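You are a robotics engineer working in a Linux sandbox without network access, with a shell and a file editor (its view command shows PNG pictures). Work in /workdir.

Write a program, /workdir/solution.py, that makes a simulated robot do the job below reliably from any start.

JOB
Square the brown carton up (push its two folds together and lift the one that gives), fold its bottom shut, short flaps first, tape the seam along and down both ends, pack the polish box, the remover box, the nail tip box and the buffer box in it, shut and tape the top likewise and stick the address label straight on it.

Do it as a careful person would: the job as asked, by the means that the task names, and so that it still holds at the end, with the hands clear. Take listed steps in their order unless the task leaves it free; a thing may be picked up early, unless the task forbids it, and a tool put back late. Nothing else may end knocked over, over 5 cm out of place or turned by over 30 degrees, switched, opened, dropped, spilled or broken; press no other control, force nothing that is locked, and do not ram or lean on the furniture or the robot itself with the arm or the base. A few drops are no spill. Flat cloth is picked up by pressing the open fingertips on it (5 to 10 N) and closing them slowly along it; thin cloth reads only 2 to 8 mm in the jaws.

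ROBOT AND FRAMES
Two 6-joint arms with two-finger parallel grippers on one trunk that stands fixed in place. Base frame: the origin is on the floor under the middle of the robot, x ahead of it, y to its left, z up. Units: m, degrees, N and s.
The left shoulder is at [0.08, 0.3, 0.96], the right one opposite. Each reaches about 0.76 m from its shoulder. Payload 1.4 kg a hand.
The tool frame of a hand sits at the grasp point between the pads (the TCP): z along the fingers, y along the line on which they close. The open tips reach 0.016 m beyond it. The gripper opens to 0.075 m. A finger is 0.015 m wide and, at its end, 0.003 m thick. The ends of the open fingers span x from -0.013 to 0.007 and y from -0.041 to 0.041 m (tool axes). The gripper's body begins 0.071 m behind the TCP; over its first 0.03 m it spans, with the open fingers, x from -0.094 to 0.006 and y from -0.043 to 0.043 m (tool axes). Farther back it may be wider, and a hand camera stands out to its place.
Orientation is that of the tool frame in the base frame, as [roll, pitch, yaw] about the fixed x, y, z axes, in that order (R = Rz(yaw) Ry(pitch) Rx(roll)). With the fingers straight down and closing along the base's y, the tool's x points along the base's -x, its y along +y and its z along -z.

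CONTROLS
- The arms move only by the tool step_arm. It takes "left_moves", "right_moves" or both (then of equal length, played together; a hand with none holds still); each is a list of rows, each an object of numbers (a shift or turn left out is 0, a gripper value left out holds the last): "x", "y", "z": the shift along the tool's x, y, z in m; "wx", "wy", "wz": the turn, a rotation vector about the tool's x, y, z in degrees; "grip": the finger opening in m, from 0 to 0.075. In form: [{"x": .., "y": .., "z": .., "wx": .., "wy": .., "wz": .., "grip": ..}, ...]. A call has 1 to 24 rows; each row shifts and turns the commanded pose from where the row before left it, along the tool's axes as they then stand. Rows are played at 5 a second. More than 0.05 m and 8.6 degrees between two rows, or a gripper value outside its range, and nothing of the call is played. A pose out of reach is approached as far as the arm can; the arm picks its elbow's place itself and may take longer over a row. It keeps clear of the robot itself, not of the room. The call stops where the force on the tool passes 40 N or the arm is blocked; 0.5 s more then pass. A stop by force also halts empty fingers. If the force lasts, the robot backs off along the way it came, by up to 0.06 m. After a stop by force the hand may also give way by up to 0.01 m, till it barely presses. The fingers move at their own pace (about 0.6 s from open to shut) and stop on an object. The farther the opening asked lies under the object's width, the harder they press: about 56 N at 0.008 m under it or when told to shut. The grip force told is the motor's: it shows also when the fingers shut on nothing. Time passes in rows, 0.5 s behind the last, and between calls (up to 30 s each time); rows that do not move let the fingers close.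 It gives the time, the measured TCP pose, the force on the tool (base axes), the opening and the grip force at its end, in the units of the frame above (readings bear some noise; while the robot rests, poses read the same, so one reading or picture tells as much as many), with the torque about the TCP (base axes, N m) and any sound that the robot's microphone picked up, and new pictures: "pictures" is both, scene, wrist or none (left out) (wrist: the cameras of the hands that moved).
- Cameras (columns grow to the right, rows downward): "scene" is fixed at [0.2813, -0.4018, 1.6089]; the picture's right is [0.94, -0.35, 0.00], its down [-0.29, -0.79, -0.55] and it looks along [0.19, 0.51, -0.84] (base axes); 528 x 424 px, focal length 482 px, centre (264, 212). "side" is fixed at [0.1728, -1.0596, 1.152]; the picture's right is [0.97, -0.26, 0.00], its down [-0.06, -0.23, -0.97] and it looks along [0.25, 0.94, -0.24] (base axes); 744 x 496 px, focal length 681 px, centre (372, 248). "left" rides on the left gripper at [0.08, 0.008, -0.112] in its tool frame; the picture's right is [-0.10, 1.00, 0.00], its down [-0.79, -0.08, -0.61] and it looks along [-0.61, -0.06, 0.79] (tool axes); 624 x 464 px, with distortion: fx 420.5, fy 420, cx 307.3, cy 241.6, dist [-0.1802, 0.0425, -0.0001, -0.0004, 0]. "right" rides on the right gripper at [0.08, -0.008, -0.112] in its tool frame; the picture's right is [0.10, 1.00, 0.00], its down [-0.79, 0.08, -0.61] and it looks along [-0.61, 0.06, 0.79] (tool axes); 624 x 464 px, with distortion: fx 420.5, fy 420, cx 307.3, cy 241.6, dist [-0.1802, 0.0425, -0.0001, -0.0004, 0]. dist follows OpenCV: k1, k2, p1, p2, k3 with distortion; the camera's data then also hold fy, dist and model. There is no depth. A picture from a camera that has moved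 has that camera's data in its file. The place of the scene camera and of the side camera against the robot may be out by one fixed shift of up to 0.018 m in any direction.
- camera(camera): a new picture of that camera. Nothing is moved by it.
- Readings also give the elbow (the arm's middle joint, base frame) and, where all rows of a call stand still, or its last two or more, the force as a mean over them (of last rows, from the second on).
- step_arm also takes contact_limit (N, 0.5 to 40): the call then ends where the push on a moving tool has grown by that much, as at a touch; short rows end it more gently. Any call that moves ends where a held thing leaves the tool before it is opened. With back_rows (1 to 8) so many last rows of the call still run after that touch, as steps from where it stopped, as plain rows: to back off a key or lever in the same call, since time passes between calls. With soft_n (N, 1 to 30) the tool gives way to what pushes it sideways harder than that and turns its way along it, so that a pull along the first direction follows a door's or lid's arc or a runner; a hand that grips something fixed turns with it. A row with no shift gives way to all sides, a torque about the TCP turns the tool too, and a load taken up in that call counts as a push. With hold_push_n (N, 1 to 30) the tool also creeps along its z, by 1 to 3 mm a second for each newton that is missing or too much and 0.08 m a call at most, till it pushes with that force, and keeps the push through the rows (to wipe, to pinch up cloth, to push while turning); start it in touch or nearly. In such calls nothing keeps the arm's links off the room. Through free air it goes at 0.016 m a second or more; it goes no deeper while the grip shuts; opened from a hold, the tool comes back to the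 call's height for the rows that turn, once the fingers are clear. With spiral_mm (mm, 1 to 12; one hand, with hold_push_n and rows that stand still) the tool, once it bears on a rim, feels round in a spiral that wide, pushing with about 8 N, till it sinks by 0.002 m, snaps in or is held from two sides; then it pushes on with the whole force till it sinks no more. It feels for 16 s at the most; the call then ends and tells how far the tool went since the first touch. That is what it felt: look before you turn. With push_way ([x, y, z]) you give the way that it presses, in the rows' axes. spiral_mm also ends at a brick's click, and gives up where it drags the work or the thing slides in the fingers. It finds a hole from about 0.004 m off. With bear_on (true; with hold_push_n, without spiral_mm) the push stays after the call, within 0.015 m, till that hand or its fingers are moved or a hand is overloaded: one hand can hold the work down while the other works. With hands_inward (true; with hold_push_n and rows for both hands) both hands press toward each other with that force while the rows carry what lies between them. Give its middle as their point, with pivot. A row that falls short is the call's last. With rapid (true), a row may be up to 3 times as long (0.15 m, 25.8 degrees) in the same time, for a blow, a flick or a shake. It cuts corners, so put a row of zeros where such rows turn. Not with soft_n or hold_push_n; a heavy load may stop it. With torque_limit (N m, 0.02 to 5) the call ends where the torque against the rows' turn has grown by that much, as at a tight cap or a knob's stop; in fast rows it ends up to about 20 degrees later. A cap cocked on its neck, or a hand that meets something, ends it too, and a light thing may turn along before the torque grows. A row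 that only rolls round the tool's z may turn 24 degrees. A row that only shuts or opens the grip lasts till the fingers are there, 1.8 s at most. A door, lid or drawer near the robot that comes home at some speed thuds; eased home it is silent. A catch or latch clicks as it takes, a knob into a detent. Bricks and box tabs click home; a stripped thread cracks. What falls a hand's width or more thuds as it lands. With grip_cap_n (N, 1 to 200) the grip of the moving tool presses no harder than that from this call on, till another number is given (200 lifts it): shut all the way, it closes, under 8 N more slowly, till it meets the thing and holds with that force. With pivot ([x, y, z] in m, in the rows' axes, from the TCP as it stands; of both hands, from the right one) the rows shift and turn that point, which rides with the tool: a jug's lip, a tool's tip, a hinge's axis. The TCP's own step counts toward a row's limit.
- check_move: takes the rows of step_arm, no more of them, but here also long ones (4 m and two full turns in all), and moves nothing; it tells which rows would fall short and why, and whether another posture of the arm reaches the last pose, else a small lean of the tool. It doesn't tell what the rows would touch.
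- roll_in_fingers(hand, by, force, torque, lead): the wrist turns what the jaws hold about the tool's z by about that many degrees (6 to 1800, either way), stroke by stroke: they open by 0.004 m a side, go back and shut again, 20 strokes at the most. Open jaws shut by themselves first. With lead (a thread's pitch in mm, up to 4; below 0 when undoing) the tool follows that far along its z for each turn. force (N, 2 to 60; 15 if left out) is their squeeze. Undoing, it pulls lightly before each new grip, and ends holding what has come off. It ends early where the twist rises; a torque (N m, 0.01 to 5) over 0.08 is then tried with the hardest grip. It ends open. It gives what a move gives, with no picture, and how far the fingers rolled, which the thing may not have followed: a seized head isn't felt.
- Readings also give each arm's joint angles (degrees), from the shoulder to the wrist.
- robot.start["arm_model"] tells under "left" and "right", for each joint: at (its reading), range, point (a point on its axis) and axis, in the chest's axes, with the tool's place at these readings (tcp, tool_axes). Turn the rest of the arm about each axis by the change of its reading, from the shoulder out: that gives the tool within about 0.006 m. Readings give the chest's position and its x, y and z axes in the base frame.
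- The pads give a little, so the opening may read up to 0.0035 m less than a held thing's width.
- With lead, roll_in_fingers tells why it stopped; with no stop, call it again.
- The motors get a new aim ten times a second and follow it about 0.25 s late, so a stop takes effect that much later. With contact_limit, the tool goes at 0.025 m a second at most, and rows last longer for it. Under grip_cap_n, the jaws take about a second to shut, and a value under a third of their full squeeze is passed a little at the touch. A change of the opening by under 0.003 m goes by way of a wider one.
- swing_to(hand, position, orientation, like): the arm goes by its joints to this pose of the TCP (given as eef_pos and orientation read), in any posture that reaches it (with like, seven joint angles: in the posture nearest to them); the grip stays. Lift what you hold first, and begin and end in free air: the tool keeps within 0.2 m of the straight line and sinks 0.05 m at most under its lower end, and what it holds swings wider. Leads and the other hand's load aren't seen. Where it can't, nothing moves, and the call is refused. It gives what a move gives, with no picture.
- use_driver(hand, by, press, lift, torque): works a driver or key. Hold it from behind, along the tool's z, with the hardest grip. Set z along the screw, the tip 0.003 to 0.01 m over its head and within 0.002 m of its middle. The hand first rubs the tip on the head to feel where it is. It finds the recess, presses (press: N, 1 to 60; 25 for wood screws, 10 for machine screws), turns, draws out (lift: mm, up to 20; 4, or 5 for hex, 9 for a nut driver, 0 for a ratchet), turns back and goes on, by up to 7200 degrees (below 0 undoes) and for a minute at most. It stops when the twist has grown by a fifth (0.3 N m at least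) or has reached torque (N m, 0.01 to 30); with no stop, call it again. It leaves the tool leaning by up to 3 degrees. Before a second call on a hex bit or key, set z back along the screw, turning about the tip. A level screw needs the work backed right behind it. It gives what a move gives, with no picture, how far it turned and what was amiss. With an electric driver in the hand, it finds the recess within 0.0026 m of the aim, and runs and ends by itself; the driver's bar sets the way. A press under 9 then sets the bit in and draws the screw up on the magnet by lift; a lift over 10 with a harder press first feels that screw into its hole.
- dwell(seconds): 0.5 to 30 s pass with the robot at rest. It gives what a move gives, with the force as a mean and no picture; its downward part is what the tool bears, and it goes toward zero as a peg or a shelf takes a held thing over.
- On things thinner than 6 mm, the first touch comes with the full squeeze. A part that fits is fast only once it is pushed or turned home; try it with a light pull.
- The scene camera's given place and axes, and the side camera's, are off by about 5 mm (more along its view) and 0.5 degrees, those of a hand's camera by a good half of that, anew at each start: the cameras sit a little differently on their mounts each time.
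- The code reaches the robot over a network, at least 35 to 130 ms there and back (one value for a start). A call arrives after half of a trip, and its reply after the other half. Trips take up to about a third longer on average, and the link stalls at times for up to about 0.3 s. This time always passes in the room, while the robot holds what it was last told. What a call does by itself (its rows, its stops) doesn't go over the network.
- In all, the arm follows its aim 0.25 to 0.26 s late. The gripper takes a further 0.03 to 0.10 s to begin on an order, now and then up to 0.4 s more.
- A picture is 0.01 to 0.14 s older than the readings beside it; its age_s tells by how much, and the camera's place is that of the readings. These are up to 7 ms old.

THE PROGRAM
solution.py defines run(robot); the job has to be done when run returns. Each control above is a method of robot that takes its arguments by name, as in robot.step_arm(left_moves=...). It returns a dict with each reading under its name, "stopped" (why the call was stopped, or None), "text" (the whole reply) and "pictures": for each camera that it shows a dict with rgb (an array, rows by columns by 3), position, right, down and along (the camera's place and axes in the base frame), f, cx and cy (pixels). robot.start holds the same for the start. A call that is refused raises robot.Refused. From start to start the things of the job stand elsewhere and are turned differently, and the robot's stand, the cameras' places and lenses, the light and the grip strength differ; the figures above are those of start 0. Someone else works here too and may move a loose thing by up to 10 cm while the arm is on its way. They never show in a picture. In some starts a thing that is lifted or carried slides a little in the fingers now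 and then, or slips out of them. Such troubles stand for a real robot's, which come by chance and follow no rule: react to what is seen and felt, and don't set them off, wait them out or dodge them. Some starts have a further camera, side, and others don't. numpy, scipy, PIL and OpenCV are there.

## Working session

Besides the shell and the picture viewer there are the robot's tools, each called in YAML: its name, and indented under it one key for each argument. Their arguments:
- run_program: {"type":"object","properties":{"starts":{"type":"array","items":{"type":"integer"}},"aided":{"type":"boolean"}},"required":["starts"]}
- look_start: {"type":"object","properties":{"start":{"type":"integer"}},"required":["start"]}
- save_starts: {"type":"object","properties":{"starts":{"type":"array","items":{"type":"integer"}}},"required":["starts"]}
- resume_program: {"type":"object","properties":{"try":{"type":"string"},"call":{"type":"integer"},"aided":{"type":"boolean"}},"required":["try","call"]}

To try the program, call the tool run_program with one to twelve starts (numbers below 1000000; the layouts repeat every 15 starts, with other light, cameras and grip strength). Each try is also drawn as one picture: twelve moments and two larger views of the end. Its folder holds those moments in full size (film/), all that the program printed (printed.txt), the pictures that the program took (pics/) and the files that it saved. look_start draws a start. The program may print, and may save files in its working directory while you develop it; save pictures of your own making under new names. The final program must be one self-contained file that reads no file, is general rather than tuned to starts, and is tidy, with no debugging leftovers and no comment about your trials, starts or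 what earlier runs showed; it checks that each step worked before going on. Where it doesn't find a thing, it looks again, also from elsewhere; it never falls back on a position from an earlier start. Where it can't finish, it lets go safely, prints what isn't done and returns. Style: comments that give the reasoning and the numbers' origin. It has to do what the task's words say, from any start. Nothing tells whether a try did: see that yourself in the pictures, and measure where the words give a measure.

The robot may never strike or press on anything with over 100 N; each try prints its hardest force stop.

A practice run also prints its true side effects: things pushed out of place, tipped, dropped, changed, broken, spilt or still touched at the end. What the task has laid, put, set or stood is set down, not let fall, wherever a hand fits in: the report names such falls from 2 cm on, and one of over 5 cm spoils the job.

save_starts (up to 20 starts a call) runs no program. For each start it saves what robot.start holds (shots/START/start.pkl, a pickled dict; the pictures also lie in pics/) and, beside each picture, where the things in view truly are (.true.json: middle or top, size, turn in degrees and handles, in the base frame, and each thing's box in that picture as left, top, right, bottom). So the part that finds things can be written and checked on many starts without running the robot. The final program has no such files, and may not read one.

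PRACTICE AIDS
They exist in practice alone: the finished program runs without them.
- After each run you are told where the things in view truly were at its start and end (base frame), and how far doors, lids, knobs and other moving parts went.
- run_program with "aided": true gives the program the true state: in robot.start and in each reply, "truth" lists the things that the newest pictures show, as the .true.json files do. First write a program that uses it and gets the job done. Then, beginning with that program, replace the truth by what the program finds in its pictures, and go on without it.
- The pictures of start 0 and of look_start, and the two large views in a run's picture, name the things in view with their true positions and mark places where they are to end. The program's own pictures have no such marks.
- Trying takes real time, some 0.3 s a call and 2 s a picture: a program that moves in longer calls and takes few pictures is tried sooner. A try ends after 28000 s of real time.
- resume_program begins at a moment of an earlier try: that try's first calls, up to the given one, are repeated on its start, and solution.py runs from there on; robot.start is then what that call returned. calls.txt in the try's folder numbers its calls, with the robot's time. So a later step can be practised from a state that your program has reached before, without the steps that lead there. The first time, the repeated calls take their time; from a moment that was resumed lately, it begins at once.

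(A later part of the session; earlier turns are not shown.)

```bash
cd /workdir && cat src/d_bench.py
```

```text
# ---------------------------------------------------------------------------------------------
# The bench: where everything is, and how the hands get about among it.
# ---------------------------------------------------------------------------------------------

def lack(value, wanted):
    """The cost of a margin that is less than wanted."""
    return 3 * max(0.0, 1 - value / wanted) ** 2


def leaning(lean, dip):
    """Tool axes with the fingers' flat sides facing left and right, the wrist leant to the left."""
    return turn(X, -lean) @ hand_axes(0, dip)


def both(value):
    return dict.fromkeys(SIDE, value)


def wall_on_top(carton, views):
    """Whether the carton's top shows the pale colour of card in full light, not the rich one of its shaded inside."""
    corners = np.vstack(carton.parts())
    middle = vec(*(corners.min(axis=0) + corners.max(axis=0))[:2] / 2, corners[:, 2].max())
    grid = middle + [[(x, y, 0) for x in np.linspace(-0.05, 0.05, 15)] for y in np.linspace(-0.06, 0.06, 15)]
    seen = np.concatenate([view.sample(view.saturation, grid)[view.sample(view.clear, grid) > 0.9] for view in views])
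    return np.sum(np.abs(seen - 0.42) < 0.12) > 0.68 * len(seen)


class Bench:
    def __init__(self, robot):
        self.arms = Arms(robot)
        self.eyes = Eyes(robot, self.arms)
        self.things = {"stand": STAND}  # cuboids to keep clear of, by name
        self.places = {}  # poses of the gun, the label and the boxes
        self.taken_from = {}  # by hand: its pose when it took the box or the label that it holds
        self.hold = None  # the right hand's pose in the gun's frame
        self.carton = None
        self.edge = None  # x of the table's front edge

    # ----- planning

    def blocks(self, *but):
        return Blocks([part for name, parts in self.things.items() if name not in but for part in parts])

    def shape(self, hand, q, opening):
        """Balls round the fingers with what they hold, and round the rest of the arm."""
        T = chain(hand, q)[0]
        *fingers, body = hand_parts(T, opening)
        if hand in self.arms.load:
            fingers.append(apply(T, self.arms.load[hand][0]))
        return balls_of(np.vstack(fingers)), np.vstack([balls_of(body), arm_balls(hand, q)])

    def strain(self, stances, blocks, carton=None, opening=0.0):
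        """How near the worst stance comes to joint limits and collisions; fingers may touch the carton."""
        costs = []
        for stance in stances:
            cost, shapes = 0.0, []
            for hand, T in stance.items():
                q = joints_for(hand, T)
                fingers, arm = self.shape(hand, np.clip(q, LOWEST, HIGHEST), opening)
                shapes.append(np.vstack([fingers, arm]))
                # A wrist at its stop only tilts the hand a little, so it is allowed more.
                cost += sum(lack(room, 14) for room in np.minimum(q - LOWEST, HIGHEST - q) + (0, 0, 3, 4, 7, 4))
                cost += lack(blocks.gap(fingers), 0.01) + lack(blocks.gap(arm), 0.02)
                cost += lack((arm[:, 2] - arm[:, 3]).min() - TABLE, 0.02)
                cost += lack(carton.gap(arm), 0.012) if carton else 0.0
            costs.append(cost + (lack(apart(*shapes), 0.04) if len(shapes) == 2 else 0.0))
        return max(costs)

    def choose(self, stances, *ranges, opening=0.0):
        """The parameters, within ranges of (preferred, low, high), that make stances(...) easiest."""
        blocks, carton = self.blocks(), Blocks(self.carton.parts())
        how = search(lambda *how: self.strain(stances(*how), blocks, carton, opening), *ranges)
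        if self.strain(stances(*how), blocks, carton, opening) > 30:
            raise Trouble("the hands can't get at the work")
        return how

    def crowding(self, carton, overhang=0.0):
        """How near the carton comes to other things and to the table's edge."""
        corners = np.array(carton.parts())
        points = np.vstack([corners + share * (corners[:, np.arange(8) ^ 2] - corners) for share in (0, 0.33)])
        points = points.reshape(-1, 3)
        return (lack(self.blocks().gap(balls_of(points)), 0.018)
                + lack(points[:, 0].min() + overhang - self.edge, 0.035))

    def travel(self, goal, grip=None):
        """Take hands through free air; after a stop, once more by a new route and slowly."""
        try:
            self.follow(self.route_to(goal), grip or {}, 0.24)
        except Trouble:
            self.follow(self.route_to(goal), grip or {}, 0.08)
        self.arms.settle(goal)

    def follow(self, stances, grip, speed):
        """The fingers open or shut halfway, where they are farthest from everything."""
        half = len(stances) // 2 * any(abs(self.arms.opening(hand) - opening) > 0.002 for hand, opening in grip.items())
        self.arms.move(*stances[:half], speed=speed)
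        self.arms.move(*stances[half:], speed=speed, rest=2, grip=grip)

    def route_to(self, goal):
        """Stances along the shortest clear one of some routes, each of them straight in the joints."""
        arms = self.arms
        blocks = Blocks(sum(self.things.values(), [cuboid(0.15, 2, -2, 2, 0, TABLE)])
                        + (self.carton.parts() if self.carton else []))

        def joints(hand, T, lift):
            return posture(hand, shifted(T, lift * UP))

        def route(rise, drop, by_park=False):
            stops = [[joints(hand, arms.at(hand), 0), joints(hand, arms.at(hand), rise), *[PARKED] * by_park,
                      joints(hand, T, drop), joints(hand, T, 0)] for hand, T in goal.items()]
            stops = np.array(stops).transpose(1, 0, 2)
            return np.vstack([stops[:1]] + [np.linspace(a, b, math.ceil(np.abs(b - a).max() / 6) + 1)[1:]
                                            for a, b in zip(stops, stops[1:])])

        def risk(way):
            gaps = []
            for angles in way:
                q = {hand: arms.joints(hand) for hand in SIDE} | dict(zip(goal, angles))
                shapes = {hand: np.vstack(self.shape(hand, q[hand], arms.opening(hand))) for hand in SIDE}
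                gaps.append([blocks.gap(shapes[hand]) for hand in goal] + [apart(*shapes.values())])
            gaps, steps = np.array(gaps), 0.004 * np.arange(len(way))[:, None]
            # Near its ends a route can be no clearer than they are.
            wanted = np.minimum(0.035, np.minimum(gaps[0] + steps, gaps[-1] + steps[::-1]))
            return np.maximum(wanted - gaps - 0.004, 0).max() + 0.0003 * len(way)

        lifts = (0.0, 0.06, 0.14, 0.24)
        way = min([route(rise, drop) for rise in lifts for drop in lifts] + [route(0.1, 0.1, True)], key=risk)
        return [{hand: chain(hand, q)[0] for hand, q in zip(goal, angles)} for angles in way[1:]]

    def park(self, *hands):
        self.travel({hand: chain(hand, PARKED)[0] for hand in hands})

    def back_off(self):
        """After a mishap: empty hands let go of the card and draw back; a loaded one rises."""
        arms = self.arms
        arms.move({hand: arms.at(hand) for hand in SIDE}, rest=3,
                  grip={hand: min(arms.opening(hand) + 0.012, 0.075) for hand in SIDE
                        if hand not in arms.load and arms.opening(hand) > 0.0012})
        drawn = {hand: arms.at(hand) @ pose(-0.055 * UP * (hand not in arms.load)) for hand in SIDE}
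        arms.move(drawn, {hand: shifted(T, 0.03 * UP) for hand, T in drawn.items()})

    def look_at(self, target, headings, dip=82, away=0.36, gaze=30, opening=0.075):
        """Aim the cameras of the hands named in headings at a point, and take their views.

        gaze is the line of sight's angle to the fingers; beyond 32 degrees they are in its way.
        """
        blocks, stance = self.blocks(), {hand: self.arms.at(hand) for hand in SIDE if hand not in headings}
        carton = Blocks(self.carton.parts())
        for hand, wish in headings.items():
            aside = 0.03 * SIDE[hand] * Y * (len(headings) - 1)  # two hands each keep to their side

            def aimed(heading, pitch, roll, far):
                axes = hand_axes(heading, pitch, roll)
                return {hand: tip_pose(target + aside - far * axes @ (-sin(gaze), 0, cos(gaze)), axes, EYE)}

            def cost(*how):
                sight = balls_of(np.linspace(apply(aimed(*how)[hand], EYE), target, 6)[1:4], 0.03)
                return self.strain([stance | aimed(*how)], blocks, carton, 0.075) + lack(blocks.gap(sight), 0.05)

            stance |= aimed(*search(cost, (wish, wish - 40, wish + 40), (dip, dip - 40, dip + 30), (0, -30, 30),
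                                    (away, away - 0.06, away + 0.1)))
        self.travel({hand: stance[hand] for hand in headings}, dict.fromkeys(headings, opening))
        return self.eyes.views(*headings)

    # ----- finding things

    def find_flat_carton(self):
        """Roughly, anywhere on the table: by the fixed cameras, else by the hands' from two places."""
        for swing in (None, 25, 50):
            if swing:
                self.travel({hand: chain(hand, PARKED + vec(swing, 0, 0, 0, 0, 0))[0] for hand in SIDE})
            views = self.eyes.views(*(SIDE if swing else self.eyes.fixed))
            spot = locate(views, "card", (HEIGHT + 2 * FLAP, LENGTH + WIDTH), (0.4, 0, TABLE), 0.4,
                          range(-60, 61, 4))
            if spot is not None:
                self.carton = Carton(*spot[:2, 3], yaw_of(spot), 2, lying=True)
                return self.fit_carton(views)
        raise Trouble("the flat carton was not found")

    def fit_carton(self, views, corner=0, flaps=0, shift=0.03):
        """Bring self.carton up to date; the arguments tell how unsure its shape is. Gives the match."""
        old = self.carton
        legs = 5 * (not old.lying and min(old.lower) < 60)  # it sways when it stands on open flaps
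        fit = Fit(views, "card", lambda values: Carton(*values, lying=old.lying).parts(), old.values,
                  [shift, shift, 300 * shift, corner, *np.broadcast_to(flaps, 4), legs, 0, legs, 0])
        if fit.match > 0.6:
            self.carton = Carton(*fit.values, lying=old.lying)
        return fit.match

    def carton_views(self):
        yaw = yaw_of(self.carton.spot)
        middle = np.vstack(self.carton.parts()).mean(axis=0)
        views = self.look_at(middle, {hand: yaw - 55 * s for hand, s in SIDE.items()}, away=0.4)
        return views + self.eyes.views("scene")

    def see_carton(self, views=None, or_else=(), **unsure):
        """Fit the carton in the given views or in new ones; if it isn't where it was, seek it.

        or_else lists other states that it may be in.
        """
        if views and self.fit_carton(views, **unsure) > 0.8:
            return
        states = [self.carton, *or_else]
        for attempt in range(4):
            views, found = self.carton_views(), []
            for state in states:
                size = np.ptp(apply(inv(state.spot), np.vstack(state.parts())), axis=0)[:2]
                spot = locate(views, "card", size, state.frame[:3, 3], 0.3,
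                              yaw_of(state.spot) + np.arange(-45, 46, 5)) if attempt == 1 else None
                self.carton = state if spot is None else state.at(spot)
                found.append((self.fit_carton(views, **unsure), self.carton))
            # Lying and standing, it has nearly the same outline.
            match, self.carton = max(found, key=lambda fit: fit[0] + 0.3 * (fit[1].lying == wall_on_top(fit[1], views)))
            if match > 0.8 - 0.03 * attempt and attempt != 1:
                return
            if attempt:
                states = [state.at(self.carton.spot) for state in states]
        raise Trouble("the carton does not look as it should")

    def sighting(self, view, spread):
        """The flat carton's pose in a camera's frame, and the Fit that gave it."""
        spot, parts = self.carton.spot, self.carton.at(level(0, 0, 0)).parts()
        view.clear *= cv2.erode(np.uint8(view.value > 0.42), np.ones((5, 5)))  # its dark cut edges can't be told from shade

        def placed(x):
            return spot @ pose(x[:3], spin(x[3:]))

        fit = Fit([view], "card", lambda x: [apply(placed(x), part - TABLE * UP) for part in parts], np.zeros(6), spread)
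        return inv(view.T) @ placed(fit.values), fit

    def calibrate(self):
        """Find the joints' offsets and the cameras' mounts that make all views of the flat carton agree."""
        arms, eyes, shots, tips = self.arms, self.eyes, [], {}
        middle = self.carton.spot[:3, 3]
        for hand, s in SIDE.items():
            bearing, views = atan(*(middle - SHOULDER[hand])[1::-1]), []
            for heading, dip in ((70, 100), (45, 62), (0, 105), (-10, 58), (-50, 68), (-70, 100)):
                views += self.look_at(middle, {hand: bearing + s * heading}, dip, opening=0.0)
                shots.append((hand, arms.joints(hand), views[-1]))
            tips[hand] = fingertip_in(views, apply(arms.at(hand), APEX))
            self.park(hand)
        # How far the joints (degrees) and a camera's mount (m, degrees) are commonly off.
        usual = vec(0.4, 0.4, 0.5, 2.5, 1.6, 2.6, 0.003, 0.003, 0.003, 0.3, 0.3, 0.3)

        def corrected(x):
            return {hand: (error[:6], eyes.mount[hand] @ pose(error[6:9], spin(error[9:])))
                    for hand, error in zip(SIDE, x[3:].reshape(2, -1) * usual)}

        def camera(hand, q, better):
            offset, mount = better[hand]
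            return shifted(chain(hand, q + offset)[0] @ mount, misplacement(hand, offset))

        def misfit(x, sights):
            spot, better, terms = level(*x[:3]), corrected(x), []
            for hand, q, seen, weight in sights:
                found = camera(hand, q, better) @ seen
                terms.append(weight @ [*apply(inv(spot), found[:3, 3]), *twist(spot, found)])
            for hand, (_, mount) in better.items():  # the fingertip is seen to within 0.003 radians
                apex = apply(inv(mount), APEX)
                terms.append((apex[:2] / apex[2] - tips[hand]) / 0.003)
            return np.concatenate([x[3:]] + [term / (1 + term @ term / 12) ** 0.35 for term in terms])  # strays count less

        x = vec(*self.carton.values[:3], *np.zeros(2 * len(usual)))
        for _ in range(2):  # a sighting leans toward its guess, so they are all made again from better ones
            sights = []
            for hand, q, view in shots:
                view.T = camera(hand, q, corrected(x))
                seen, fit = self.sighting(view, [0.04] * 3 + [6] * 3)
                if fit.match > 0.75:  # beside the fit's own error, play in the joints: 1 mm, 0.2 degrees
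                    noise = 0.3 * fit.covariance + np.diag([0.001] * 3 + [0.2] * 3) ** 2
                    sights.append((hand, q, seen, np.linalg.cholesky(np.linalg.inv(noise)).T))
            x = least_squares(misfit, x, x_scale="jac", args=(sights,)).x
            self.carton = self.carton.at(level(*x[:3]))
        return self.carton.spot, corrected(x)

    def survey(self):
        """Calibrate on the flat carton, again if it was moved meanwhile, and find everything else."""
        self.arms.move(grip=both(0.0), rest=1)
        self.park(*SIDE)
        self.find_flat_carton()
        for _ in range(3):
            before = self.carton.spot
            spot, better = self.calibrate()
            self.find_flat_carton()
            if distance(before, self.carton.spot) < 0.005:
                break
        self.carton = self.carton.at(spot)
        for hand, (offset, mount) in better.items():
            self.arms.correct(hand, offset)
            self.eyes.mount[hand] = mount
        views = self.eyes.views(*self.eyes.fixed)
        for camera, view in zip(self.eyes.fixed, views):
            seen, fit = self.sighting(view, [0.015] * 3 + [0.5, 0.5, 1])
            if fit.match > 0.6:
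                view.T = self.eyes.mount[camera] = spot @ inv(seen)
        # The boxes are for the left hand and the gun for the right: seek each on that side.
        self.find_board(views, spot[:3, 3] + 0.37 * Y)
        self.find_gun(spot[:3, 3] + (-0.05, -0.3, 0), 0.3)
        # The gun's board lies 0.03 from the table's edge; the leaflet stands 0.38 or more behind
        # that edge, 0.27 high and leaning back.
        self.edge = self.things["gun board"][0][:, 0].mean() - 0.2
        foot = pose((self.edge + 0.385, spot[1, 3], TABLE), turn(Y, 15))
        self.things["leaflet"] = [apply(foot, cuboid(0, 0.1, -0.3, 0.35, -0.05, 0.28))]

    def seek(self, hand, colour, parts, near, reach, views=(), match=0.6):
        """The level pose of a thing whose first part is a cuboid round its origin, at the height of near.

        It is sought in the given views, then in that hand's from one place after another.
        """
        size = np.ptp(parts[0], axis=0)[:2]
        for heading, aside in ((None, 0), (0, 0), (-45, 0), (45, 0), (20, 0.15), (-20, -0.15), (10, 0)):
            if heading is not None:
                bearing = atan(*(near - SHOULDER[hand])[1::-1])
                views = self.look_at(near + aside * Y, {hand: bearing + heading}, 100, 0.4, 22)
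            spot = locate(views, colour, size, near, reach, range(-90, 90, 5)) if views else None
            if spot is not None:
                spot, quality = max((self.refine(views, colour, parts, spot @ level(0, 0, end, 0))
                                     for end in (0, 180)[:len(parts)]), key=lambda found: found[1])
                if quality > match:
                    return spot
                near = spot[:3, 3]
        raise Trouble(f"nothing {colour} of the right size was found")

    @staticmethod
    def refine(views, colour, parts, spot):
        """The level pose near spot at which the parts best cover a colour, and how well all of them show."""
        def placed(x):
            return level(*x, spot[2, 3])

        fit = Fit(views, colour, lambda x: [apply(placed(x), part) for part in parts],
                  [*spot[:2, 3], yaw_of(spot)], (0.02, 0.02, 15))
        spot = placed(fit.values)
        seen = min(max(view.sample(view.clear, apply(spot, part)[None]).mean() for view in views) for part in parts)
        return spot, fit.match * min(1.0, 0.1 + 1.5 * seen)

    def find_board(self, views, near):
        """The green board, and on it the four boxes and the label's feeder."""
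        board, views = self.seek("left", "green", [GREEN_BOARD], near, 0.3, views[:1], 0), []
        for heading in (-35, 35):
            views += self.look_at(board[:3, 3], {"left": heading}, 105, 0.44, 26)
            board = self.seek("left", "green", [GREEN_BOARD], board[:3, 3], 0.15, views, 0)
        for name in BOXES:
            self.find_box(name, board[:3, 3], 0.3, views)
        if np.median([apply(inv(board), self.places[name][:3, 3])[0] for name in BOXES]) > 0:
            board = board @ level(0, 0, 180, 0)  # the feeder is on the half without the boxes
        self.things["green board"] = [apply(board, GREEN_BOARD)]
        self.find_label(board @ pose(LABEL_ON_BOARD), views)

    def find_box(self, name, near, reach, views=(), hand="left"):
        colour, (_, _, height) = BOXES[name]
        board = Blocks(self.things.get("green board", [cuboid(-2, 2, -2, 2, 0, 1)]))
        floor = BOARD if board.gap(balls_of([(*near[:2], TABLE)])) < 0 else TABLE
        self.places[name] = self.seek(hand, colour, [box_shape(name)], vec(*near[:2], floor + height / 2), reach, views)
        self.things[name] = [apply(self.places[name], box_shape(name))]

    def find_label(self, spot, views):
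        self.places["label"], match = self.refine(views, "white", [LABEL], spot)
        self.things["feeder"] = [apply(self.places["label"], FEEDER)]
        return match

    def find_gun(self, near, reach, views=()):
        """By its red parts: the handle and the hub of the roll."""
        gun = self.places["gun"] = self.seek("right", "red", [HANDLE, HUB], vec(*near[:2], BOARD + GUN_HALF), reach, views)
        self.things.setdefault("gun board", [apply(gun, GUN_BOARD)])
        self.things["gun"] = [apply(gun, part) for part in (
            HANDLE, cuboid(0.09, 0.194, -0.023, 0.081, -GUN_HALF, GUN_HALF),
            cuboid(0.19, 0.25, -0.045, 0.03, -GUN_HALF, GUN_HALF))]
```

```bash
cd /workdir && cat src/h_pack.py src/z_run.py
```

```text
    # ----- packing

    def pick(self, hand, name, behind, dips, leans):
        """Take a box across its width, so far behind its middle; gives the hand's pose in the box's frame."""
        arms, width = self.arms, BOXES[name][1][1]

        def gripping(end, dip, lean):
            hold = box_hold(name, behind, dip)
            return self.places[name] @ level(0, 0, end, 0) @ tip_pose(apply(hold, TIP), turn(X, lean) @ hold[:3, :3])

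        def plan():
            blocks = Blocks(sum((parts for thing, parts in self.things.items() if thing not in (name, "green board")),
                                self.carton.parts()))

            def way(*how):
                T = gripping(*how)
                return [{hand: shifted(T @ pose(-0.03 * UP), 0.04 * UP)}, {hand: T}]

            how = min((search(lambda *how: self.strain(way(*how), blocks, None, 0.075), (end, end, end), dips, leans)
                       for end in (0, 180)), key=lambda how: self.strain(way(*how), blocks, None, 0.075) + abs(how[2]) / 20)
            return way(*how)[0], *how

        how = self.close_in(name, plan, lambda *where: self.find_box(name, *where, hand), {hand: 0.075})
        T = gripping(*how)
        arms.move({hand: shifted(T, 0.03 * UP)}, {hand: T}, rest=1)
        if abs(arms.shut(hand, force=22) - width) > 0.008:
            arms.move(grip={hand: 0.075}, rest=3)
            raise Trouble(f"the {name} is not between the fingers")
        hold = box_hold(name, behind, how[1])
        arms.load[hand] = apply(inv(hold), box_shape(name)), 0.6, inv(hold)[:3, 3]
        self.taken_from[hand] = T
        del self.things[name]
        arms.move({hand: shifted(T, 0.05 * UP)}, speed=0.1)
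        return hold

    def set_down(self, hand, name, hold, way):
        """Bring the held box along a way of its poses, and let go of it at the last."""
        arms, width = self.arms, BOXES[name][1][1]
        stances = [{hand: box @ hold} for box in way]
        self.travel(stances[0])
        if arms.opening(hand) < 0.01:
            del arms.load[hand]
            raise Trouble(f"the {name} slipped out of the fingers")
        arms.move(*stances[1:], speed=0.05, rest=2)
        del arms.load[hand]
        arms.move(grip={hand: width + 0.014}, rest=3)
        arms.move(*stances[-2::-1], speed=0.08)
        self.places[name] = way[-1]
        self.things[name] = [apply(way[-1], box_shape(name))]

    def hand_over(self, name):
        """The left hand sets a box down beside the carton, where the right one can take it from above."""
        hold = self.pick("left", name, 0.0, (70, 35, 95), (0, -20, 20))
        blocks = Blocks(sum(self.things.values(), self.carton.parts()))
        height = BOXES[name][1][2]

        def cost(*place):
            box = level(*place, TABLE + height / 2)
            corners = apply(box, box_shape(name))
            return (lack(corners[:, 0].min() - self.edge, 0.03) + lack(blocks.gap(balls_of(corners)), 0.025)
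                    + sum(self.strain([{hand: shifted(box @ T, lift * UP)} for lift in (0, 0.07)], blocks, None, 0.075)
                          for hand, T in (("left", hold), ("right", box_hold(name, 0.022, 95)))))

        x, y, _ = apply(self.carton.spot, (0, END + 0.09, 0))
        box = level(*search(cost, (x, x - 0.12, x + 0.1), (y, y - 0.05, y + 0.08), (-10, -60, 40)), TABLE + height / 2)
        self.set_down("left", name, hold, [shifted(box, 0.05 * UP), box])
        self.park("left")

    def move_to_pack(self):
        """Set the carton before the right arm, which has to reach into it from straight above."""
        blocks, (x, y, _) = self.blocks(), self.work_spot()

        def cost(*place):
            carton = self.carton.at(level(*place))
            stances = [{"right": box @ box_hold(name, 0.022, 95)} for name in list(BOXES)[:2] for box in way_in(carton, name)[::3]]
            return self.crowding(carton) + self.strain(stances + [by_short_flaps(carton, 50)], blocks)

        x = max(self.edge + 0.115, 0.35)
        self.carry_by_short_flaps(level(*search(cost, (x, x - 0.03, x + 0.06), (min(y - 0.14, -0.2), y - 0.25, y), (0, -15, 15))))
        self.arms.move(grip=both(0.03), rest=2)
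        self.arms.move({hand: shifted(self.arms.at(hand), 0.05 * UP) for hand in SIDE})
        self.see_carton(flaps=6)

    def is_inside(self, name):
        """Look into the carton for a box, leaving out what the walls and flaps hide."""
        box = way_in(self.carton, name)[-1]
        views = self.look_at(box[:3, 3], {"right": yaw_of(self.carton.spot)}, 108, 0.36, 28) + self.eyes.views("scene")
        self.fit_carton(views, flaps=4, shift=0.01)
        for view in views:
            for side in range(4):
                if apply(inv(self.carton.wall(side)[0]), view.T[:3, 3])[0] > 0:
                    view.hide(self.carton.parts()[3 * side:3 * side + 2], 0.004)
        # In the brown shade only a part of it keeps its colour.
        windows = [(view.draw([apply(box, box_shape(name))]) * view.clear, view.colour(BOXES[name][0])[0]) for view in views]
        return sum((window * has).sum() for window, has in windows) > 0.08 * sum(window.sum() for window, _ in windows)

    def pack(self):
        self.move_to_pack()
        for name in BOXES:
            for _ in range(4):
                try:
                    if np.linalg.norm((self.places[name][:3, 3] - SHOULDER["right"])[:2]) > 0.44:
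                        self.park("right")
                        self.hand_over(name)
                    hold = self.pick("right", name, 0.022, (95, 95, 95), (0, 0, 0))
                    self.set_down("right", name, hold, way_in(self.carton, name))
                    del self.things[name]
                except Trouble:
                    self.back_off()
                if self.is_inside(name):
                    break
                self.find_box(name, self.places[name][:3, 3], 0.4, self.eyes.views(*self.eyes.fixed))
            else:
                raise Trouble(f"the {name} is not in the carton")

    # ----- ending

    def clear_hands(self):
        """Put down whatever is still held, and take both hands away from the work."""
        if "gun's place" in self.places and "gun" not in self.things:
            self.put_gun_back()
        for hand in list(self.arms.load):
            self.lower_load(hand)
        self.park(*SIDE)

    def lower_load(self, hand):
        """Set a box or the label down where it was taken from."""
        T = self.taken_from[hand]
        self.travel({hand: shifted(T, 0.05 * UP)})
        self.arms.move({hand: T}, rest=2)
        del self.arms.load[hand]
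        self.arms.move(grip={hand: min(self.arms.opening(hand) + 0.015, 0.075)}, rest=3)
        self.arms.move({hand: T @ pose(-0.05 * UP)})


def run(robot):
    job = Job(robot)
    steps = [("find the things", job.survey),
             ("square the carton up", job.square_up),
             ("turn it bottom up", job.stand_bottom_up),
             ("fold the bottom shut", job.shut_flaps),
             ("tape the bottom", job.tape_seam),
             ("turn it upright", job.stand_upright),
             ("pack the four boxes", job.pack),
             ("fold the top shut", job.shut_flaps),
             ("tape the top", job.tape_seam),
             ("stick the label on", job.stick_label)]
    try:
        try:
            while steps:
                steps[0][1]()
                del steps[0]
        except (Trouble, robot.Refused) as trouble:
            print(f"Stopped, as {trouble}. Not done: {', '.join(what for what, _ in steps)}.")
            job.back_off()
        job.clear_hands()
    except (Trouble, robot.Refused) as trouble:
        print(f"The hands could not be cleared, as {trouble}.")
```

```bash
cd /workdir && cat src/a_geometry.py | sed -n 1,268p
```

```text
import math
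import re

import cv2
import numpy as np
from scipy.optimize import least_squares, minimize
from scipy.spatial.transform import Rotation

# ---------------------------------------------------------------------------------------------
# Geometry. Lengths are in m, angles in degrees, forces in N; a pose is a 4 x 4 matrix.
# ---------------------------------------------------------------------------------------------

X, Y, UP = np.eye(3)
TABLE = 0.74  # height of the table top


def vec(*values):
    return np.array(values, float)


def unit(v):
    return np.asarray(v, float) / np.linalg.norm(v)


def sin(angle):
    return math.sin(math.radians(angle))


def cos(angle):
    return math.cos(math.radians(angle))


def atan(y, x):
    return math.degrees(math.atan2(y, x))


def wrap(angle, period=360.0):
    return (angle + period / 2) % period - period / 2


def turn(axis, angle):
    """Rotation matrix about a unit axis."""
    x, y, z = axis
    cross = np.array([[0, -z, y], [z, 0, -x], [-y, x, 0]])
    return np.eye(3) + sin(angle) * cross + (1 - cos(angle)) * cross @ cross


def pose(place=(0, 0, 0), axes=None):
    T = np.eye(4)
    T[:3, 3] = place
    if axes is not None:
        T[:3, :3] = axes
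    return T


def level(x, y, yaw, z=TABLE):
    """Pose of something that stands level at height z."""
    return pose((x, y, z), turn(UP, yaw))


def yaw_of(T):
    return atan(T[1, 0], T[0, 0])


def inv(T):
    return pose(-T[:3, :3].T @ T[:3, 3], T[:3, :3].T)


def apply(T, points):
    return np.asarray(points, float) @ T[:3, :3].T + T[:3, 3]


def shifted(T, shift):
    return pose(T[:3, 3] + shift, T[:3, :3])


def twist(A, B):
    """Rotation vector that takes pose A to pose B, in A's axes."""
    return Rotation.from_matrix(A[:3, :3].T @ B[:3, :3]).as_rotvec(degrees=True)


def spin(rotation_vector):
    return Rotation.from_rotvec(rotation_vector, degrees=True).as_matrix()


def distance(A, B):
    return float(np.linalg.norm(A[:3, 3] - B[:3, 3]))


def blend(A, B, share):
    return pose(A[:3, 3] + share * (B[:3, 3] - A[:3, 3]), A[:3, :3] @ spin(share * twist(A, B)))


def cuboid(x0, x1, y0, y1, z0, z1):
    """The eight corners of a block; corners 4, 2 and 1 lie along its edges from corner 0."""
    return np.array([(x, y, z) for x in (x0, x1) for y in (y0, y1) for z in (z0, z1)], float)


def drum(x, y, radius, z0, z1):
    """Points round both rims of an upright cylinder."""
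    return np.array([(x + radius * cos(a), y + radius * sin(a), z)
                     for a in range(0, 360, 20) for z in (z0, z1)])


def balls_of(points, radius=0.0):
    return np.column_stack([points, np.full(len(points), radius)])


class Blocks:
    """A set of cuboids that balls (x, y, z, radius) can be measured against all at once."""

    def __init__(self, cuboids):
        corners = np.array(cuboids)
        edges = corners[:, (4, 2, 1)] - corners[:, :1]
        self.middle = corners.mean(axis=1, keepdims=True)
        self.half = np.linalg.norm(edges, axis=2)[:, None] / 2
        self.axes = edges.transpose(0, 2, 1) / (2 * self.half)

    def gap(self, balls):
        out = np.abs((balls[:, :3] - self.middle) @ self.axes) - self.half
        return float((np.linalg.norm(np.maximum(out, 0), axis=2)
                      + np.minimum(out.max(axis=2), 0) - balls[:, 3]).min())


def apart(A, B):
    """Least gap between two sets of balls."""
    a, b = A[:, :3], B[:, :3]
    squared = (a * a).sum(axis=1)[:, None] + (b * b).sum(axis=1) - 2 * a @ b.T
    return float((np.sqrt(np.abs(squared)) - A[:, 3:] - B[:, 3]).min())


def search(cost, *ranges):
    """The cheapest parameters within ranges of (preferred, low, high).

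    Straying from the preferred values costs a little. It goes downhill from them and from the best of some trials.
    """
    wish, low, high = np.array(ranges, float).T
    span = np.maximum(high - low, 1e-9)
    if cost(*wish) < 0.01:
        return wish

    def price(x):
        return cost(*np.clip(wish + x * span, low, high)) + 0.5 * x @ x

    trials = (np.random.default_rng(0).uniform(low, high, (25 * len(wish), len(wish))) - wish) / span
    simplex = 0.2 * np.eye(len(wish) + 1, len(wish), -1)
    best = min((minimize(price, x, method="Nelder-Mead", options={
        "initial_simplex": x - np.copysign(simplex, x), "maxfev": 45 * len(wish), "xatol": 0.02, "fatol": 0.01})
        for x in (0 * wish, min(trials, key=price))), key=lambda found: found.fun)
    return np.clip(wish + best.x * span, low, high)


# ---------------------------------------------------------------------------------------------
# The arms. Link lengths and joint ranges are those of robot.start["arm_model"].
# ---------------------------------------------------------------------------------------------

SIDE = {"left": 1.0, "right": -1.0}
NOMINAL_SHOULDER = {hand: vec(0.06, 0.3 * s, 0.96) for hand, s in SIDE.items()}  # on the first joint's axis
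SHOULDER = dict(NOMINAL_SHOULDER)  # as calibrated
UPPER_ARM, FOREARM, WRIST_LINK, FOREARM_KINK = 0.264, 0.2523, 0.074, 13.75
FULL_STRETCH = 0.5057  # shoulder to wrist with the elbow at 37 degrees
WRIST = vec(-0.044, 0.0, -0.1662)  # where the last two axes meet, in the tool frame
TIP = vec(0.0, 0.0, 0.016)  # the middle of the fingers' ends
APEX = vec(0.007, 0.0, 0.016)  # their corner on the camera's side
HEEL = vec(-0.008, 0.0, 0.016)  # their other corner
# The joints are kept just short of their stops, and the elbow 0.01 short of straight:
# any nearer, its friction reads as a large force, and it may snap over.
LOWEST, HIGHEST = vec(-146, -86, 37, -86.5, 3.5, -116), vec(171, 116, 173, 86.5, 176.5, 116)
STIFFNESS = vec(330, 330, 330, 14.3, 14.3, 11.5)  # N m per radian that a joint lags its aim
PARKED = vec(-10, -10, 85, 70, 90, 0)  # joints that put the hand high up beside the work

# Cross-sections of a finger from tip to carriage: tool z, tool x of its sloping edge, thickness.
# Its other edge is straight, at tool x = 0.007.
FINGER = ((0.016, -0.008, 0.003), (-0.018, -0.036, 0.007), (-0.04, -0.057, 0.015),
          (-0.065, -0.094, 0.021), (-0.082, -0.094, 0.021))
FINGER_POINTS = np.array([(x, y, z) for z, edge, thick in FINGER
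                          for x in (0.007, edge / 2, edge) for y in (0, thick)])
GRIPPER_BODY = cuboid(-0.094, 0.006, -0.043, 0.043, -0.101, -0.068)
# Balls round the gripper's motor, the camera's stalk and the camera.
HAND_BALLS = np.array([(-0.044, 0, -0.115, 0.034), (-0.044, 0, -0.14, 0.033), (-0.044, 0, -0.166, 0.035),
                       (0.01, 0, -0.13, 0.007), (0.035, 0, -0.129, 0.007), (0.06, 0, -0.127, 0.007),
                       (0.093, 0, -0.125, 0.018)])
# The robot's own platform and the pole behind it.
STAND = [cuboid(-0.2, 0.167, -0.48, 0.48, 0.81, 0.872), cuboid(-0.1, 0.0, -0.05, 0.05, 0.8, 2.0)]


def hand_axes(heading, dip, roll=0.0):
    """Tool axes with the fingers along a heading, dip below level; unrolled, the camera is below."""
    return turn(UP, heading) @ turn(Y, 90 + dip) @ turn(UP, roll)


def tip_pose(place, axes, point=TIP):
    """Tool pose that puts a point of the tool, by default the fingertips, at a place."""
    return pose(np.asarray(place, float) - axes @ point, axes)


def joints_for(hand, T):
    """Joint angles for a tool pose. Beyond reach the elbow angle goes on falling, 1 degree a mm."""
    s = SIDE[hand]
    wrist = apply(T, WRIST) - SHOULDER[hand]
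    azimuth = atan(wrist[1], wrist[0])
    x, _, z = T[:3, :3].T @ turn(UP, azimuth)  # the tool's axes in the arm's upright plane
    dip, side = atan(-z[2], z[0]), atan(z[1], math.hypot(z[0], z[2]))
    out = math.hypot(wrist[0], wrist[1]) - 0.02 - WRIST_LINK * cos(dip)
    up = wrist[2] + WRIST_LINK * sin(dip)
    stretch = math.hypot(out, up)
    reached = min(max(stretch, 0.03), FULL_STRETCH)
    bend = math.degrees(math.acos((reached ** 2 - UPPER_ARM ** 2 - FOREARM ** 2) / (2 * UPPER_ARM * FOREARM)))
    shoulder = atan(out, up) - atan(FOREARM * sin(bend), UPPER_ARM + FOREARM * cos(bend))
    elbow = bend + FOREARM_KINK
    roll = atan(x[1] / max(cos(side), 1e-6), -sin(dip) * x[0] - cos(dip) * x[2])
    return vec(-s * azimuth, shoulder, elbow - 1000 * max(0.0, stretch - reached),
               wrap(dip + 90 - shoulder - elbow), 90 + s * side, -s * roll)


def chain(hand, q):
    """The tool pose for joint angles, with a point on each joint's axis and its direction."""
    s = SIDE[hand]
    T, points, axes = pose(SHOULDER[hand]), [], []
    for shift, axis, angle in (((0, 0, 0), -s * UP, q[0]), ((0.02, 0, 0), Y, q[1]),
                               ((0, 0, UPPER_ARM), Y, q[2] - FOREARM_KINK),
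                               ((0, 0, FOREARM), Y, q[3] + FOREARM_KINK),
                               ((0, 0, WRIST_LINK), -s * X, q[4] - 90), ((0, 0, 0), -s * UP, q[5])):
        T = T @ pose(shift, turn(axis, angle))
        points.append(T[:3, 3])
        axes.append(T[:3, :3] @ axis)
    return T @ pose(-WRIST), np.array(points), np.array(axes)


def misplacement(hand, offset):
    """Readings with these joint offsets are still right about the tool's place in the usual posture.

    So the whole arm stands this far from where they have it.
    """
    usual = vec(0, 25, 80, 75, 90, 0)
    return (chain(hand, usual)[0] - chain(hand, usual + offset)[0])[:3, 3]


def posture(hand, T):
    """The joint angles within range that come nearest to a pose: to its place first, then to its axes."""
    for _ in range(4):
        q = np.clip(joints_for(hand, T), LOWEST, HIGHEST)
        if np.all((LOWEST < q) & (q < HIGHEST)):
            break
        T = pose(T[:3, 3], chain(hand, q)[0][:3, :3])
    return q


def give(hand, q, force, point):
    """Degrees by which each soft joint lags its aim while a point of the tool exerts a force."""
    T, points, axes = chain(hand, q)
    return np.degrees((axes * np.cross(apply(T, point) - points, force)).sum(axis=1) / STIFFNESS)


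def hand_parts(T, opening):
    """The two fingers and the gripper's body, each as points whose hull it is."""
    fingers = [(FINGER_POINTS + Y * opening / 2) * (1, s, 1) for s in (1, -1)]
    return [apply(T, part) for part in fingers + [GRIPPER_BODY]]


def arm_balls(hand, q):
    """Balls round all that lies behind the gripper's body, up to the shoulder."""
    T, p, axes = chain(hand, q)
    wrist_motor = p[4] - 0.06 * np.cross(axes[3], (p[4] - p[3]) / WRIST_LINK)
    kink = p[3] + turn(axes[2], FOREARM_KINK) @ (p[2] - p[3])
    links = [a + share * (b - a) for a, b in ((p[1], p[2]), (kink, p[3])) for share in (0.2, 0.4, 0.6, 0.8)]
    return np.vstack([np.column_stack([apply(T, HAND_BALLS[:, :3]), HAND_BALLS[:, 3]]),
                      balls_of([wrist_motor, p[3]], 0.041), balls_of(links, 0.036), balls_of([p[2]], 0.05)])
```

```bash
cd /workdir && cat src/c_vision.py
```

```text
# ---------------------------------------------------------------------------------------------
# Seeing. Things are told by colour and placed by fitting a model's outline to that colour.
# ---------------------------------------------------------------------------------------------

# Hue, its half range, and the saturations between which a pixel comes to count, once white is white.
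COLOURS = {"pink": (-12, 21, 0.1, 0.22), "red": (4, 13, 0.25, 0.55), "yellow": (54, 9, 0.35, 0.55),
           "green": (134, 28, 0.08, 0.2), "teal": (181, 15, 0.3, 0.55), "purple": (270, 26, 0.12, 0.34),
           "card": (36, 10, 0.14, 0.34), "tape": (33, 7, 0.45, 0.6)}
EYE = vec(0.08, 0.0, -0.112)  # a hand's camera in its tool frame


def ramp(value, start, end):
    return np.clip((value - start) / (end - start), 0, 1)


def white_in(rgb):
    """The colour of the bright, nearly grey pixels: table and walls."""
    pixels = cv2.blur(rgb, (5, 5)).reshape(-1, 3)[::5].astype(float)
    pale = pixels[(pixels.max(axis=1) < 250) & (pixels.min(axis=1) > 0.6 * pixels.max(axis=1))]
    return np.median(pale[pale.sum(axis=1) >= np.percentile(pale.sum(axis=1), 70)], axis=0)


class View:
    """An undistorted picture, its camera's pose T, and which of its pixels the robot leaves clear."""

    def __init__(self, picture, T, white):
        self.T = T
        self.focal = vec(picture["f"], picture.get("fy", picture["f"]))
        self.centre = vec(picture["cx"], picture["cy"])
        lens = np.vstack([np.column_stack([np.diag(self.focal), self.centre]), UP])
        self.rgb = cv2.undistort(np.asarray(picture["rgb"]), lens, vec(*picture.get("dist", [0] * 5)))
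        even = cv2.GaussianBlur(np.float32(self.rgb / white), (0, 0), 0.8)
        self.hue, self.saturation, self.value = cv2.split(cv2.cvtColor(even, cv2.COLOR_RGB2HSV))
        self.clear = np.ones_like(self.value)

    def pixels(self, points):
        local = apply(inv(self.T), points)
        return local[..., :2] / np.maximum(local[..., 2:], 0.005) * self.focal + self.centre

    def sample(self, image, points):
        """The image's values at a grid of points; 0 outside the picture."""
        return cv2.remap(image, np.float32(self.pixels(points)), None, cv2.INTER_LINEAR)

    def draw(self, parts, corner=(0, 0), zoom=1.0, size=None):
        """The silhouette of convex parts, in the whole picture or in a zoomed window on it."""
        canvas = np.zeros(size[::-1] if size else self.value.shape, np.uint8)
        for part in parts:
            outline = np.int32(np.round((self.pixels(part) - corner) * zoom * 16))
            cv2.fillConvexPoly(canvas, cv2.convexHull(outline), 1, cv2.LINE_8, 4)
        return np.float32(canvas)

    def hide(self, parts, margin):
        """Leave out the pixels that show these parts, or anything within a margin of them."""
        rim = drum(0, 0, 1, 0, 0)[::4] @ self.T[:3, :3].T
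        self.clear *= 1 - self.draw([(part[:, None] + room * rim).reshape(-1, 3)
                                     for part, room in zip(parts, np.broadcast_to(margin, len(parts)))
                                     if apply(inv(self.T), part)[:, 2].max() > 0.02])

    def colour(self, name):
        """For each pixel, how much it has a colour, and how much it counts."""
        if name == "white":  # the label, whose print is closed over
            paper = ramp(self.value, 0.45, 0.7) * ramp(self.saturation, 0.24, 0.16)
            return self.filled(paper), self.clear
        hue, spread, faint, full = COLOURS[name]
        has = (ramp(np.abs(wrap(self.hue - hue)), spread + 2, spread - 2)
               * ramp(self.saturation, faint, full) * (self.value > 0.1))
        if name == "green":  # the board, with all that stands on it
            solid = cv2.morphologyEx(np.uint8(has * self.clear > 0.5), cv2.MORPH_OPEN, np.ones((2, 2)))
            _, patches = cv2.connectedComponents(cv2.dilate(solid, np.ones((9, 9))))
            largest = np.bincount(patches.ravel(), solid.ravel()).argmax()
            points = cv2.findNonZero(solid * (patches == largest))
            return (has if points is None else cv2.fillConvexPoly(0 * has, cv2.convexHull(points), 1)), self.clear
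        if name not in ("card", "tape"):
            return (has if name == "red" else self.filled(has)), self.clear
        # Shaded card grows yellower as it grows richer; tape and the gun's board stay redder.
        cardlike = ramp(self.hue - 16 * self.saturation, 23.5, 25.5)
        if name == "tape":
            return has * (1 - cardlike), self.clear
        taped = has * (1 - cardlike) * (self.saturation > 0.55)
        dark = (self.value < 0.33) & (cv2.blur(has * cardlike, (9, 9)) < 0.8)  # may well be in front of it
        return has * cardlike, self.clear * (1 - cv2.dilate(np.uint8(dark), np.ones((3, 3)))) * (1 - taped)

    @staticmethod
    def filled(has):
        """The same patches without the holes that print leaves in them."""
        solid = cv2.morphologyEx(np.uint8(has > 0.5), cv2.MORPH_CLOSE, np.ones((5, 5)))
        outlines = cv2.findContours(solid, cv2.RETR_EXTERNAL, cv2.CHAIN_APPROX_SIMPLE)[0]
        return np.maximum(has, cv2.erode(cv2.drawContours(solid, outlines, -1, 1, -1), np.ones((3, 3))))


def locate(views, colour, size, near, reach, yaws):
    """The level rectangle of a size that best shows a colour within reach of a point, or None."""
    colours = [view.colour(colour) for view in views]
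    cell = max(min(size) / 12, reach / 70)
    steps = np.arange(-reach - max(size), reach + max(size), cell)
    grid = np.stack([*np.meshgrid(steps, steps), np.zeros((len(steps),) * 2)], axis=2)
    best, most = None, 0.25  # what is seen to match must outweigh what doesn't by this share
    for yaw in yaws:
        points = apply(level(near[0], near[1], yaw, near[2]), grid)
        votes = sum(view.sample((2 * has - 1) * counts, points) for view, (has, counts) in zip(views, colours))
        voters = sum(view.sample(counts, points) for view, (_, counts) in zip(views, colours))
        score = cv2.blur(votes / np.maximum(voters, 1), (round(size[0] / cell), round(size[1] / cell)))
        score = cv2.GaussianBlur(score, (0, 0), 1) * (np.linalg.norm(grid, axis=2) < reach)
        if score.max() > most:
            x, y, z = points.reshape(-1, 3)[score.argmax()]
            best, most = level(x, y, yaw, z), score.max()
    return best


def fingertip_in(views, expected):
    """The direction in which a hand's camera sees the top of its dark, shut fingers, over a changing ground."""
    view = views[-1]
    left, top = np.int32(view.pixels(expected)) - 35
    patch = np.median([each.value[top:top + 70, left:left + 70] for each in views], axis=0)
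    dark = cv2.connectedComponents(np.uint8(patch < (np.median(patch[0]) + patch.min()) / 2))[1]
    rows, columns = np.nonzero(dark == dark[-1, patch[-1].argmin()])
    return (vec(left + columns[rows < rows.min() + 3].mean(), top + rows.min() - 0.5) - view.centre) / view.focal


class Window:
    """The part of a view round a model, scaled so that the model is about 220 pixels across."""

    def __init__(self, view, colour, parts):
        pixels = np.clip(view.pixels(np.vstack(parts)), 0, view.value.shape[::-1])
        extent = np.ptp(pixels, axis=0)
        self.view, self.zoom = view, min(220 / max(extent.max(), 1), 3.0)
        self.corner = pixels.min(axis=0) - 50 / self.zoom
        self.size = tuple(int(n) // 12 * 12 for n in extent * self.zoom + 110)
        cut = self.zoom * np.column_stack([np.eye(2), -self.corner])
        self.has, self.counts = (cv2.warpAffine(image, cut, self.size) for image in view.colour(colour))

    def draw(self, parts):
        return self.view.draw(parts, self.corner, self.zoom, self.size)

    def misfit(self, parts, blur):
        """The blurred difference, weighted so that 30 pixels of outline are one measurement."""
        shrink = blur // 2
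        small = cv2.resize(self.counts * (self.draw(parts) - self.has), None,
                           fx=1 / shrink, fy=1 / shrink, interpolation=cv2.INTER_AREA)
        return cv2.GaussianBlur(small, (0, 0), blur / shrink).ravel() * shrink / math.sqrt(4 * blur)


class Fit:
    """The values for which model(values), a list of convex parts, best covers a colour.

    Gauss-Newton on silhouettes from blurred to sharp; spread is how far each value may be from its
    guess. match is 1 where the colour ends just at the outline and 0 where it has nothing to do with it.
    """

    def __init__(self, views, colour, model, guess, spread):
        guess = np.asarray(guess, float)
        free = np.diag(np.asarray(spread, float))[np.asarray(spread) > 0]
        x = np.zeros(len(free))
        for blur in (24, 12, 6, 4, 2):
            if blur > 6:
                windows = [Window(view, colour, model(guess + x @ free)) for view in views]
            for _ in range(3):
                values = guess + x @ free
                parts = model(values)
                size = np.ptp(np.vstack(parts), axis=0).max()
                slopes = []
                for way in free:  # differences over a step that moves the model by about half the blur
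                    moved = 100 * np.abs(np.vstack(model(values + way / 100)) - np.vstack(parts)).max()
                    step = (blur + 2) * size / 500 / moved
                    ahead, behind = model(values + step * way), model(values - step * way)
                    slopes.append(np.concatenate([window.misfit(ahead, blur) - window.misfit(behind, blur)
                                                  for window in windows]) / (2 * step))
                slopes = np.array(slopes)
                information = slopes @ slopes.T + np.eye(len(x))
                misfit = np.concatenate([window.misfit(parts, blur) for window in windows])
                x -= np.linalg.solve(information, slopes @ misfit + x)
        self.values = guess + x @ free
        self.covariance = free.T @ np.linalg.inv(information) @ free
        bands = np.zeros((2, 2))  # coloured and counted pixels just inside and just outside the outline
        for window in windows:
            shape = window.draw(model(self.values))
            for sums, change in zip(bands, (cv2.erode, cv2.dilate)):
                band = np.abs(change(shape, np.ones((11, 11))) - change(shape, np.ones((25, 25)))) * window.counts
                sums += (band * window.has).sum(), band.sum()
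        inside, outside = bands[:, 0] / np.maximum(bands[:, 1], 300)
        self.match = inside - outside


class Eyes:
    """Takes views with the cameras' poses corrected and the arms masked out."""

    def __init__(self, robot, arms):
        self.robot, self.arms = robot, arms
        pictures = robot.start["pictures"]
        self.white = {camera: white_in(np.asarray(picture["rgb"])) for camera, picture in pictures.items()}
        self.fixed = [camera for camera in pictures if camera not in SIDE]
        self.mount = {}  # a hand camera's pose in its tool frame, a fixed one's in the base frame
        for camera, picture in pictures.items():
            axes = np.column_stack([picture["right"], picture["down"], picture["along"]])
            T = pose(picture["position"], Rotation.from_matrix(axes).as_matrix())
            self.mount[camera] = inv(arms.read(camera)) @ T if camera in SIDE else T

    def view(self, camera):
        arms = self.arms
        T = arms.at(camera) @ self.mount[camera] if camera in SIDE else self.mount[camera]
        view = View(self.robot.camera(camera=camera)["pictures"][camera], T, self.white[camera])
        for hand in SIDE:
            view.hide(hand_parts(arms.at(hand), arms.opening(hand)), 0.003 if hand == camera else 0.01)
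            if hand != camera:
                balls = arm_balls(hand, arms.joints(hand))
                view.hide(balls[:, None, :3], balls[:, 3] + 0.015)
        return view

    def views(self, *cameras):
        return [self.view(camera) for camera in cameras]


# ---------------------------------------------------------------------------------------------
# The things of the job, with their measured sizes.
# ---------------------------------------------------------------------------------------------

LENGTH, WIDTH, HEIGHT = 0.21, 0.15, 0.096  # the carton, between its creases
FLAP, CARD = 0.075, 0.0035
END, BROAD = LENGTH / 2 + CARD, WIDTH / 2 + CARD  # from its middle to the outside of its walls
NEAR, LEFT, FAR, RIGHT = range(4)
BOARD = TABLE + 0.006  # top of the two work boards
GREEN_BOARD = cuboid(-0.17, 0.17, -0.115, 0.115, -0.006, 0.006)
BOXES = {"polish box": ("pink", (0.098, 0.05, 0.034)), "remover box": ("teal", (0.096, 0.038, 0.038)),
         "nail tip box": ("purple", (0.078, 0.048, 0.022)), "buffer box": ("yellow", (0.076, 0.05, 0.027))}

# The label's frame is at its middle, with x from its free end into the feeder that it lies on.
LABEL = cuboid(-0.045, 0.045, -0.03, 0.03, 0.0, 0.0005)
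FEEDER = cuboid(-0.021, 0.097, -0.06, 0.06, -0.075, 0.0)
LABEL_ON_BOARD = vec(0.068, -0.019, 0.081)

# The gun lies on its side. Its frame is in the middle of its handle, x toward the roller, z up.
HANDLE = cuboid(-0.06, 0.06, -0.011, 0.011, -0.017, 0.017)
HUB = drum(0.142, 0.029, 0.036, 0.024, 0.027)
ROLL = drum(0.142, 0.029, 0.052, -0.024, 0.024)
ROLLER, ROLLER_RADIUS = vec(0.235, -0.032, 0.0), 0.012
LEAD = np.vstack([drum(*ROLLER[:2], ROLLER_RADIUS, -0.024, 0.024), ROLL[4:6]])  # tape from roll to roller
GRASP = vec(0.0, 0.0, -0.005)  # where the fingertips hold it, and what it swivels about
GUN_HALF = 0.029  # half its thickness
NOSE = ROLLER + (ROLLER_RADIUS, 0, -GUN_HALF)  # what stays on the board when the handle is lifted
GUN_POINTS = np.vstack([HANDLE, ROLL, drum(*ROLLER[:2], ROLLER_RADIUS, -GUN_HALF, GUN_HALF)[::3],
                        [(x, -0.2 * x, -GUN_HALF) for x in (0.07, 0.11, 0.15, 0.19)]])
GUN_WEIGHT, GUN_MIDDLE = 4.7, vec(0.11, 0.015, 0.0)
GUN_BOARD = cuboid(-0.06, 0.28, -0.068, 0.092, -GUN_HALF - 0.05, -GUN_HALF)


def box_shape(name):
    """A box's corners, from its middle."""
    return cuboid(-0.5, 0.5, -0.5, 0.5, -0.5, 0.5) * BOXES[name][1]


class Carton:
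    """The carton's place and shape.

    Its frame is at its middle, with y along its length and z toward its upper flaps. When it lies,
    those point toward the robot. corner is the angle between its walls: 90 when it is square.
    Flaps are listed near, left, far, right; at 0 they are open in line with their walls, at 90 shut.
    """

    def __init__(self, x, y, yaw, corner, *flaps, lying=False):
        self.values = vec(x, y, yaw, corner, *(flaps or [0] * 8))
        self.lying, self.corner = lying, corner
        self.upper, self.lower = self.values[4:8], self.values[8:]
        self.spot = level(x, y, yaw)
        if lying:
            self.frame = self.spot @ pose((0, 0, CARD + WIDTH / 2 * sin(corner)), turn(Y, -90))
        else:  # on its lower flaps if they are open
            self.frame = self.spot @ pose((0, 0, HEIGHT / 2 + (CARD if min(self.lower) > 60 else FLAP)))
        self.rim = self.frame @ pose((0, 0, HEIGHT / 2))

    def at(self, spot):
        return Carton(*spot[:2, 3], yaw_of(spot), *self.values[3:], lying=self.lying)

    def tipped(self):
        """The carton after a quarter turn away from the robot."""
        flaps = self.values[4:] if self.lying else self.values[4:][[6, 5, 4, 7, 2, 1, 0, 3]]
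        return Carton(*self.values[:3], 90, *flaps, lying=not self.lying)

    def with_flaps(self, near, left, far, right):
        return Carton(*self.values[:3], 90, near, left, far, right, *self.lower)

    def wall(self, side):
        """A pose in the middle of a wall's inner face, with x outward; half the wall's length and height."""
        across = WIDTH / 2 * vec(sin(self.corner), -cos(self.corner), 0)
        middle, outward = ((-across, 180), (Y * LENGTH / 2, self.corner),
                           (across, 0), (-Y * LENGTH / 2, self.corner + 180))[side]
        # The short flaps hinge one thickness lower, to lie under the long ones.
        half, high = (WIDTH / 2, HEIGHT / 2 - CARD) if side % 2 else (LENGTH / 2, HEIGHT / 2)
        return self.frame @ pose(middle, turn(UP, outward)), half, high

    def flap(self, side, angle=None):
        """A pose in the middle of an upper flap's crease, with x outward and z along the flap."""
        wall, _, high = self.wall(side)
        return wall @ pose((0, 0, high), turn(Y, -(self.upper[side] if angle is None else angle)))

    def parts(self):
        """Its four walls and eight flaps as cuboids."""
        parts = []
        for side in range(4):
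            wall, half, high = self.wall(side)
            parts.append(apply(wall, cuboid(0, CARD, -half, half, -high, high)))
            for s, angle in ((1, self.upper[side]), (-1, self.lower[side])):
                hinge = wall @ pose((0, 0, s * high), turn(Y, -s * angle))
                parts.append(apply(hinge, cuboid(0, CARD, 0.002 - half, half - 0.002, 0, s * FLAP)))
        return parts
```

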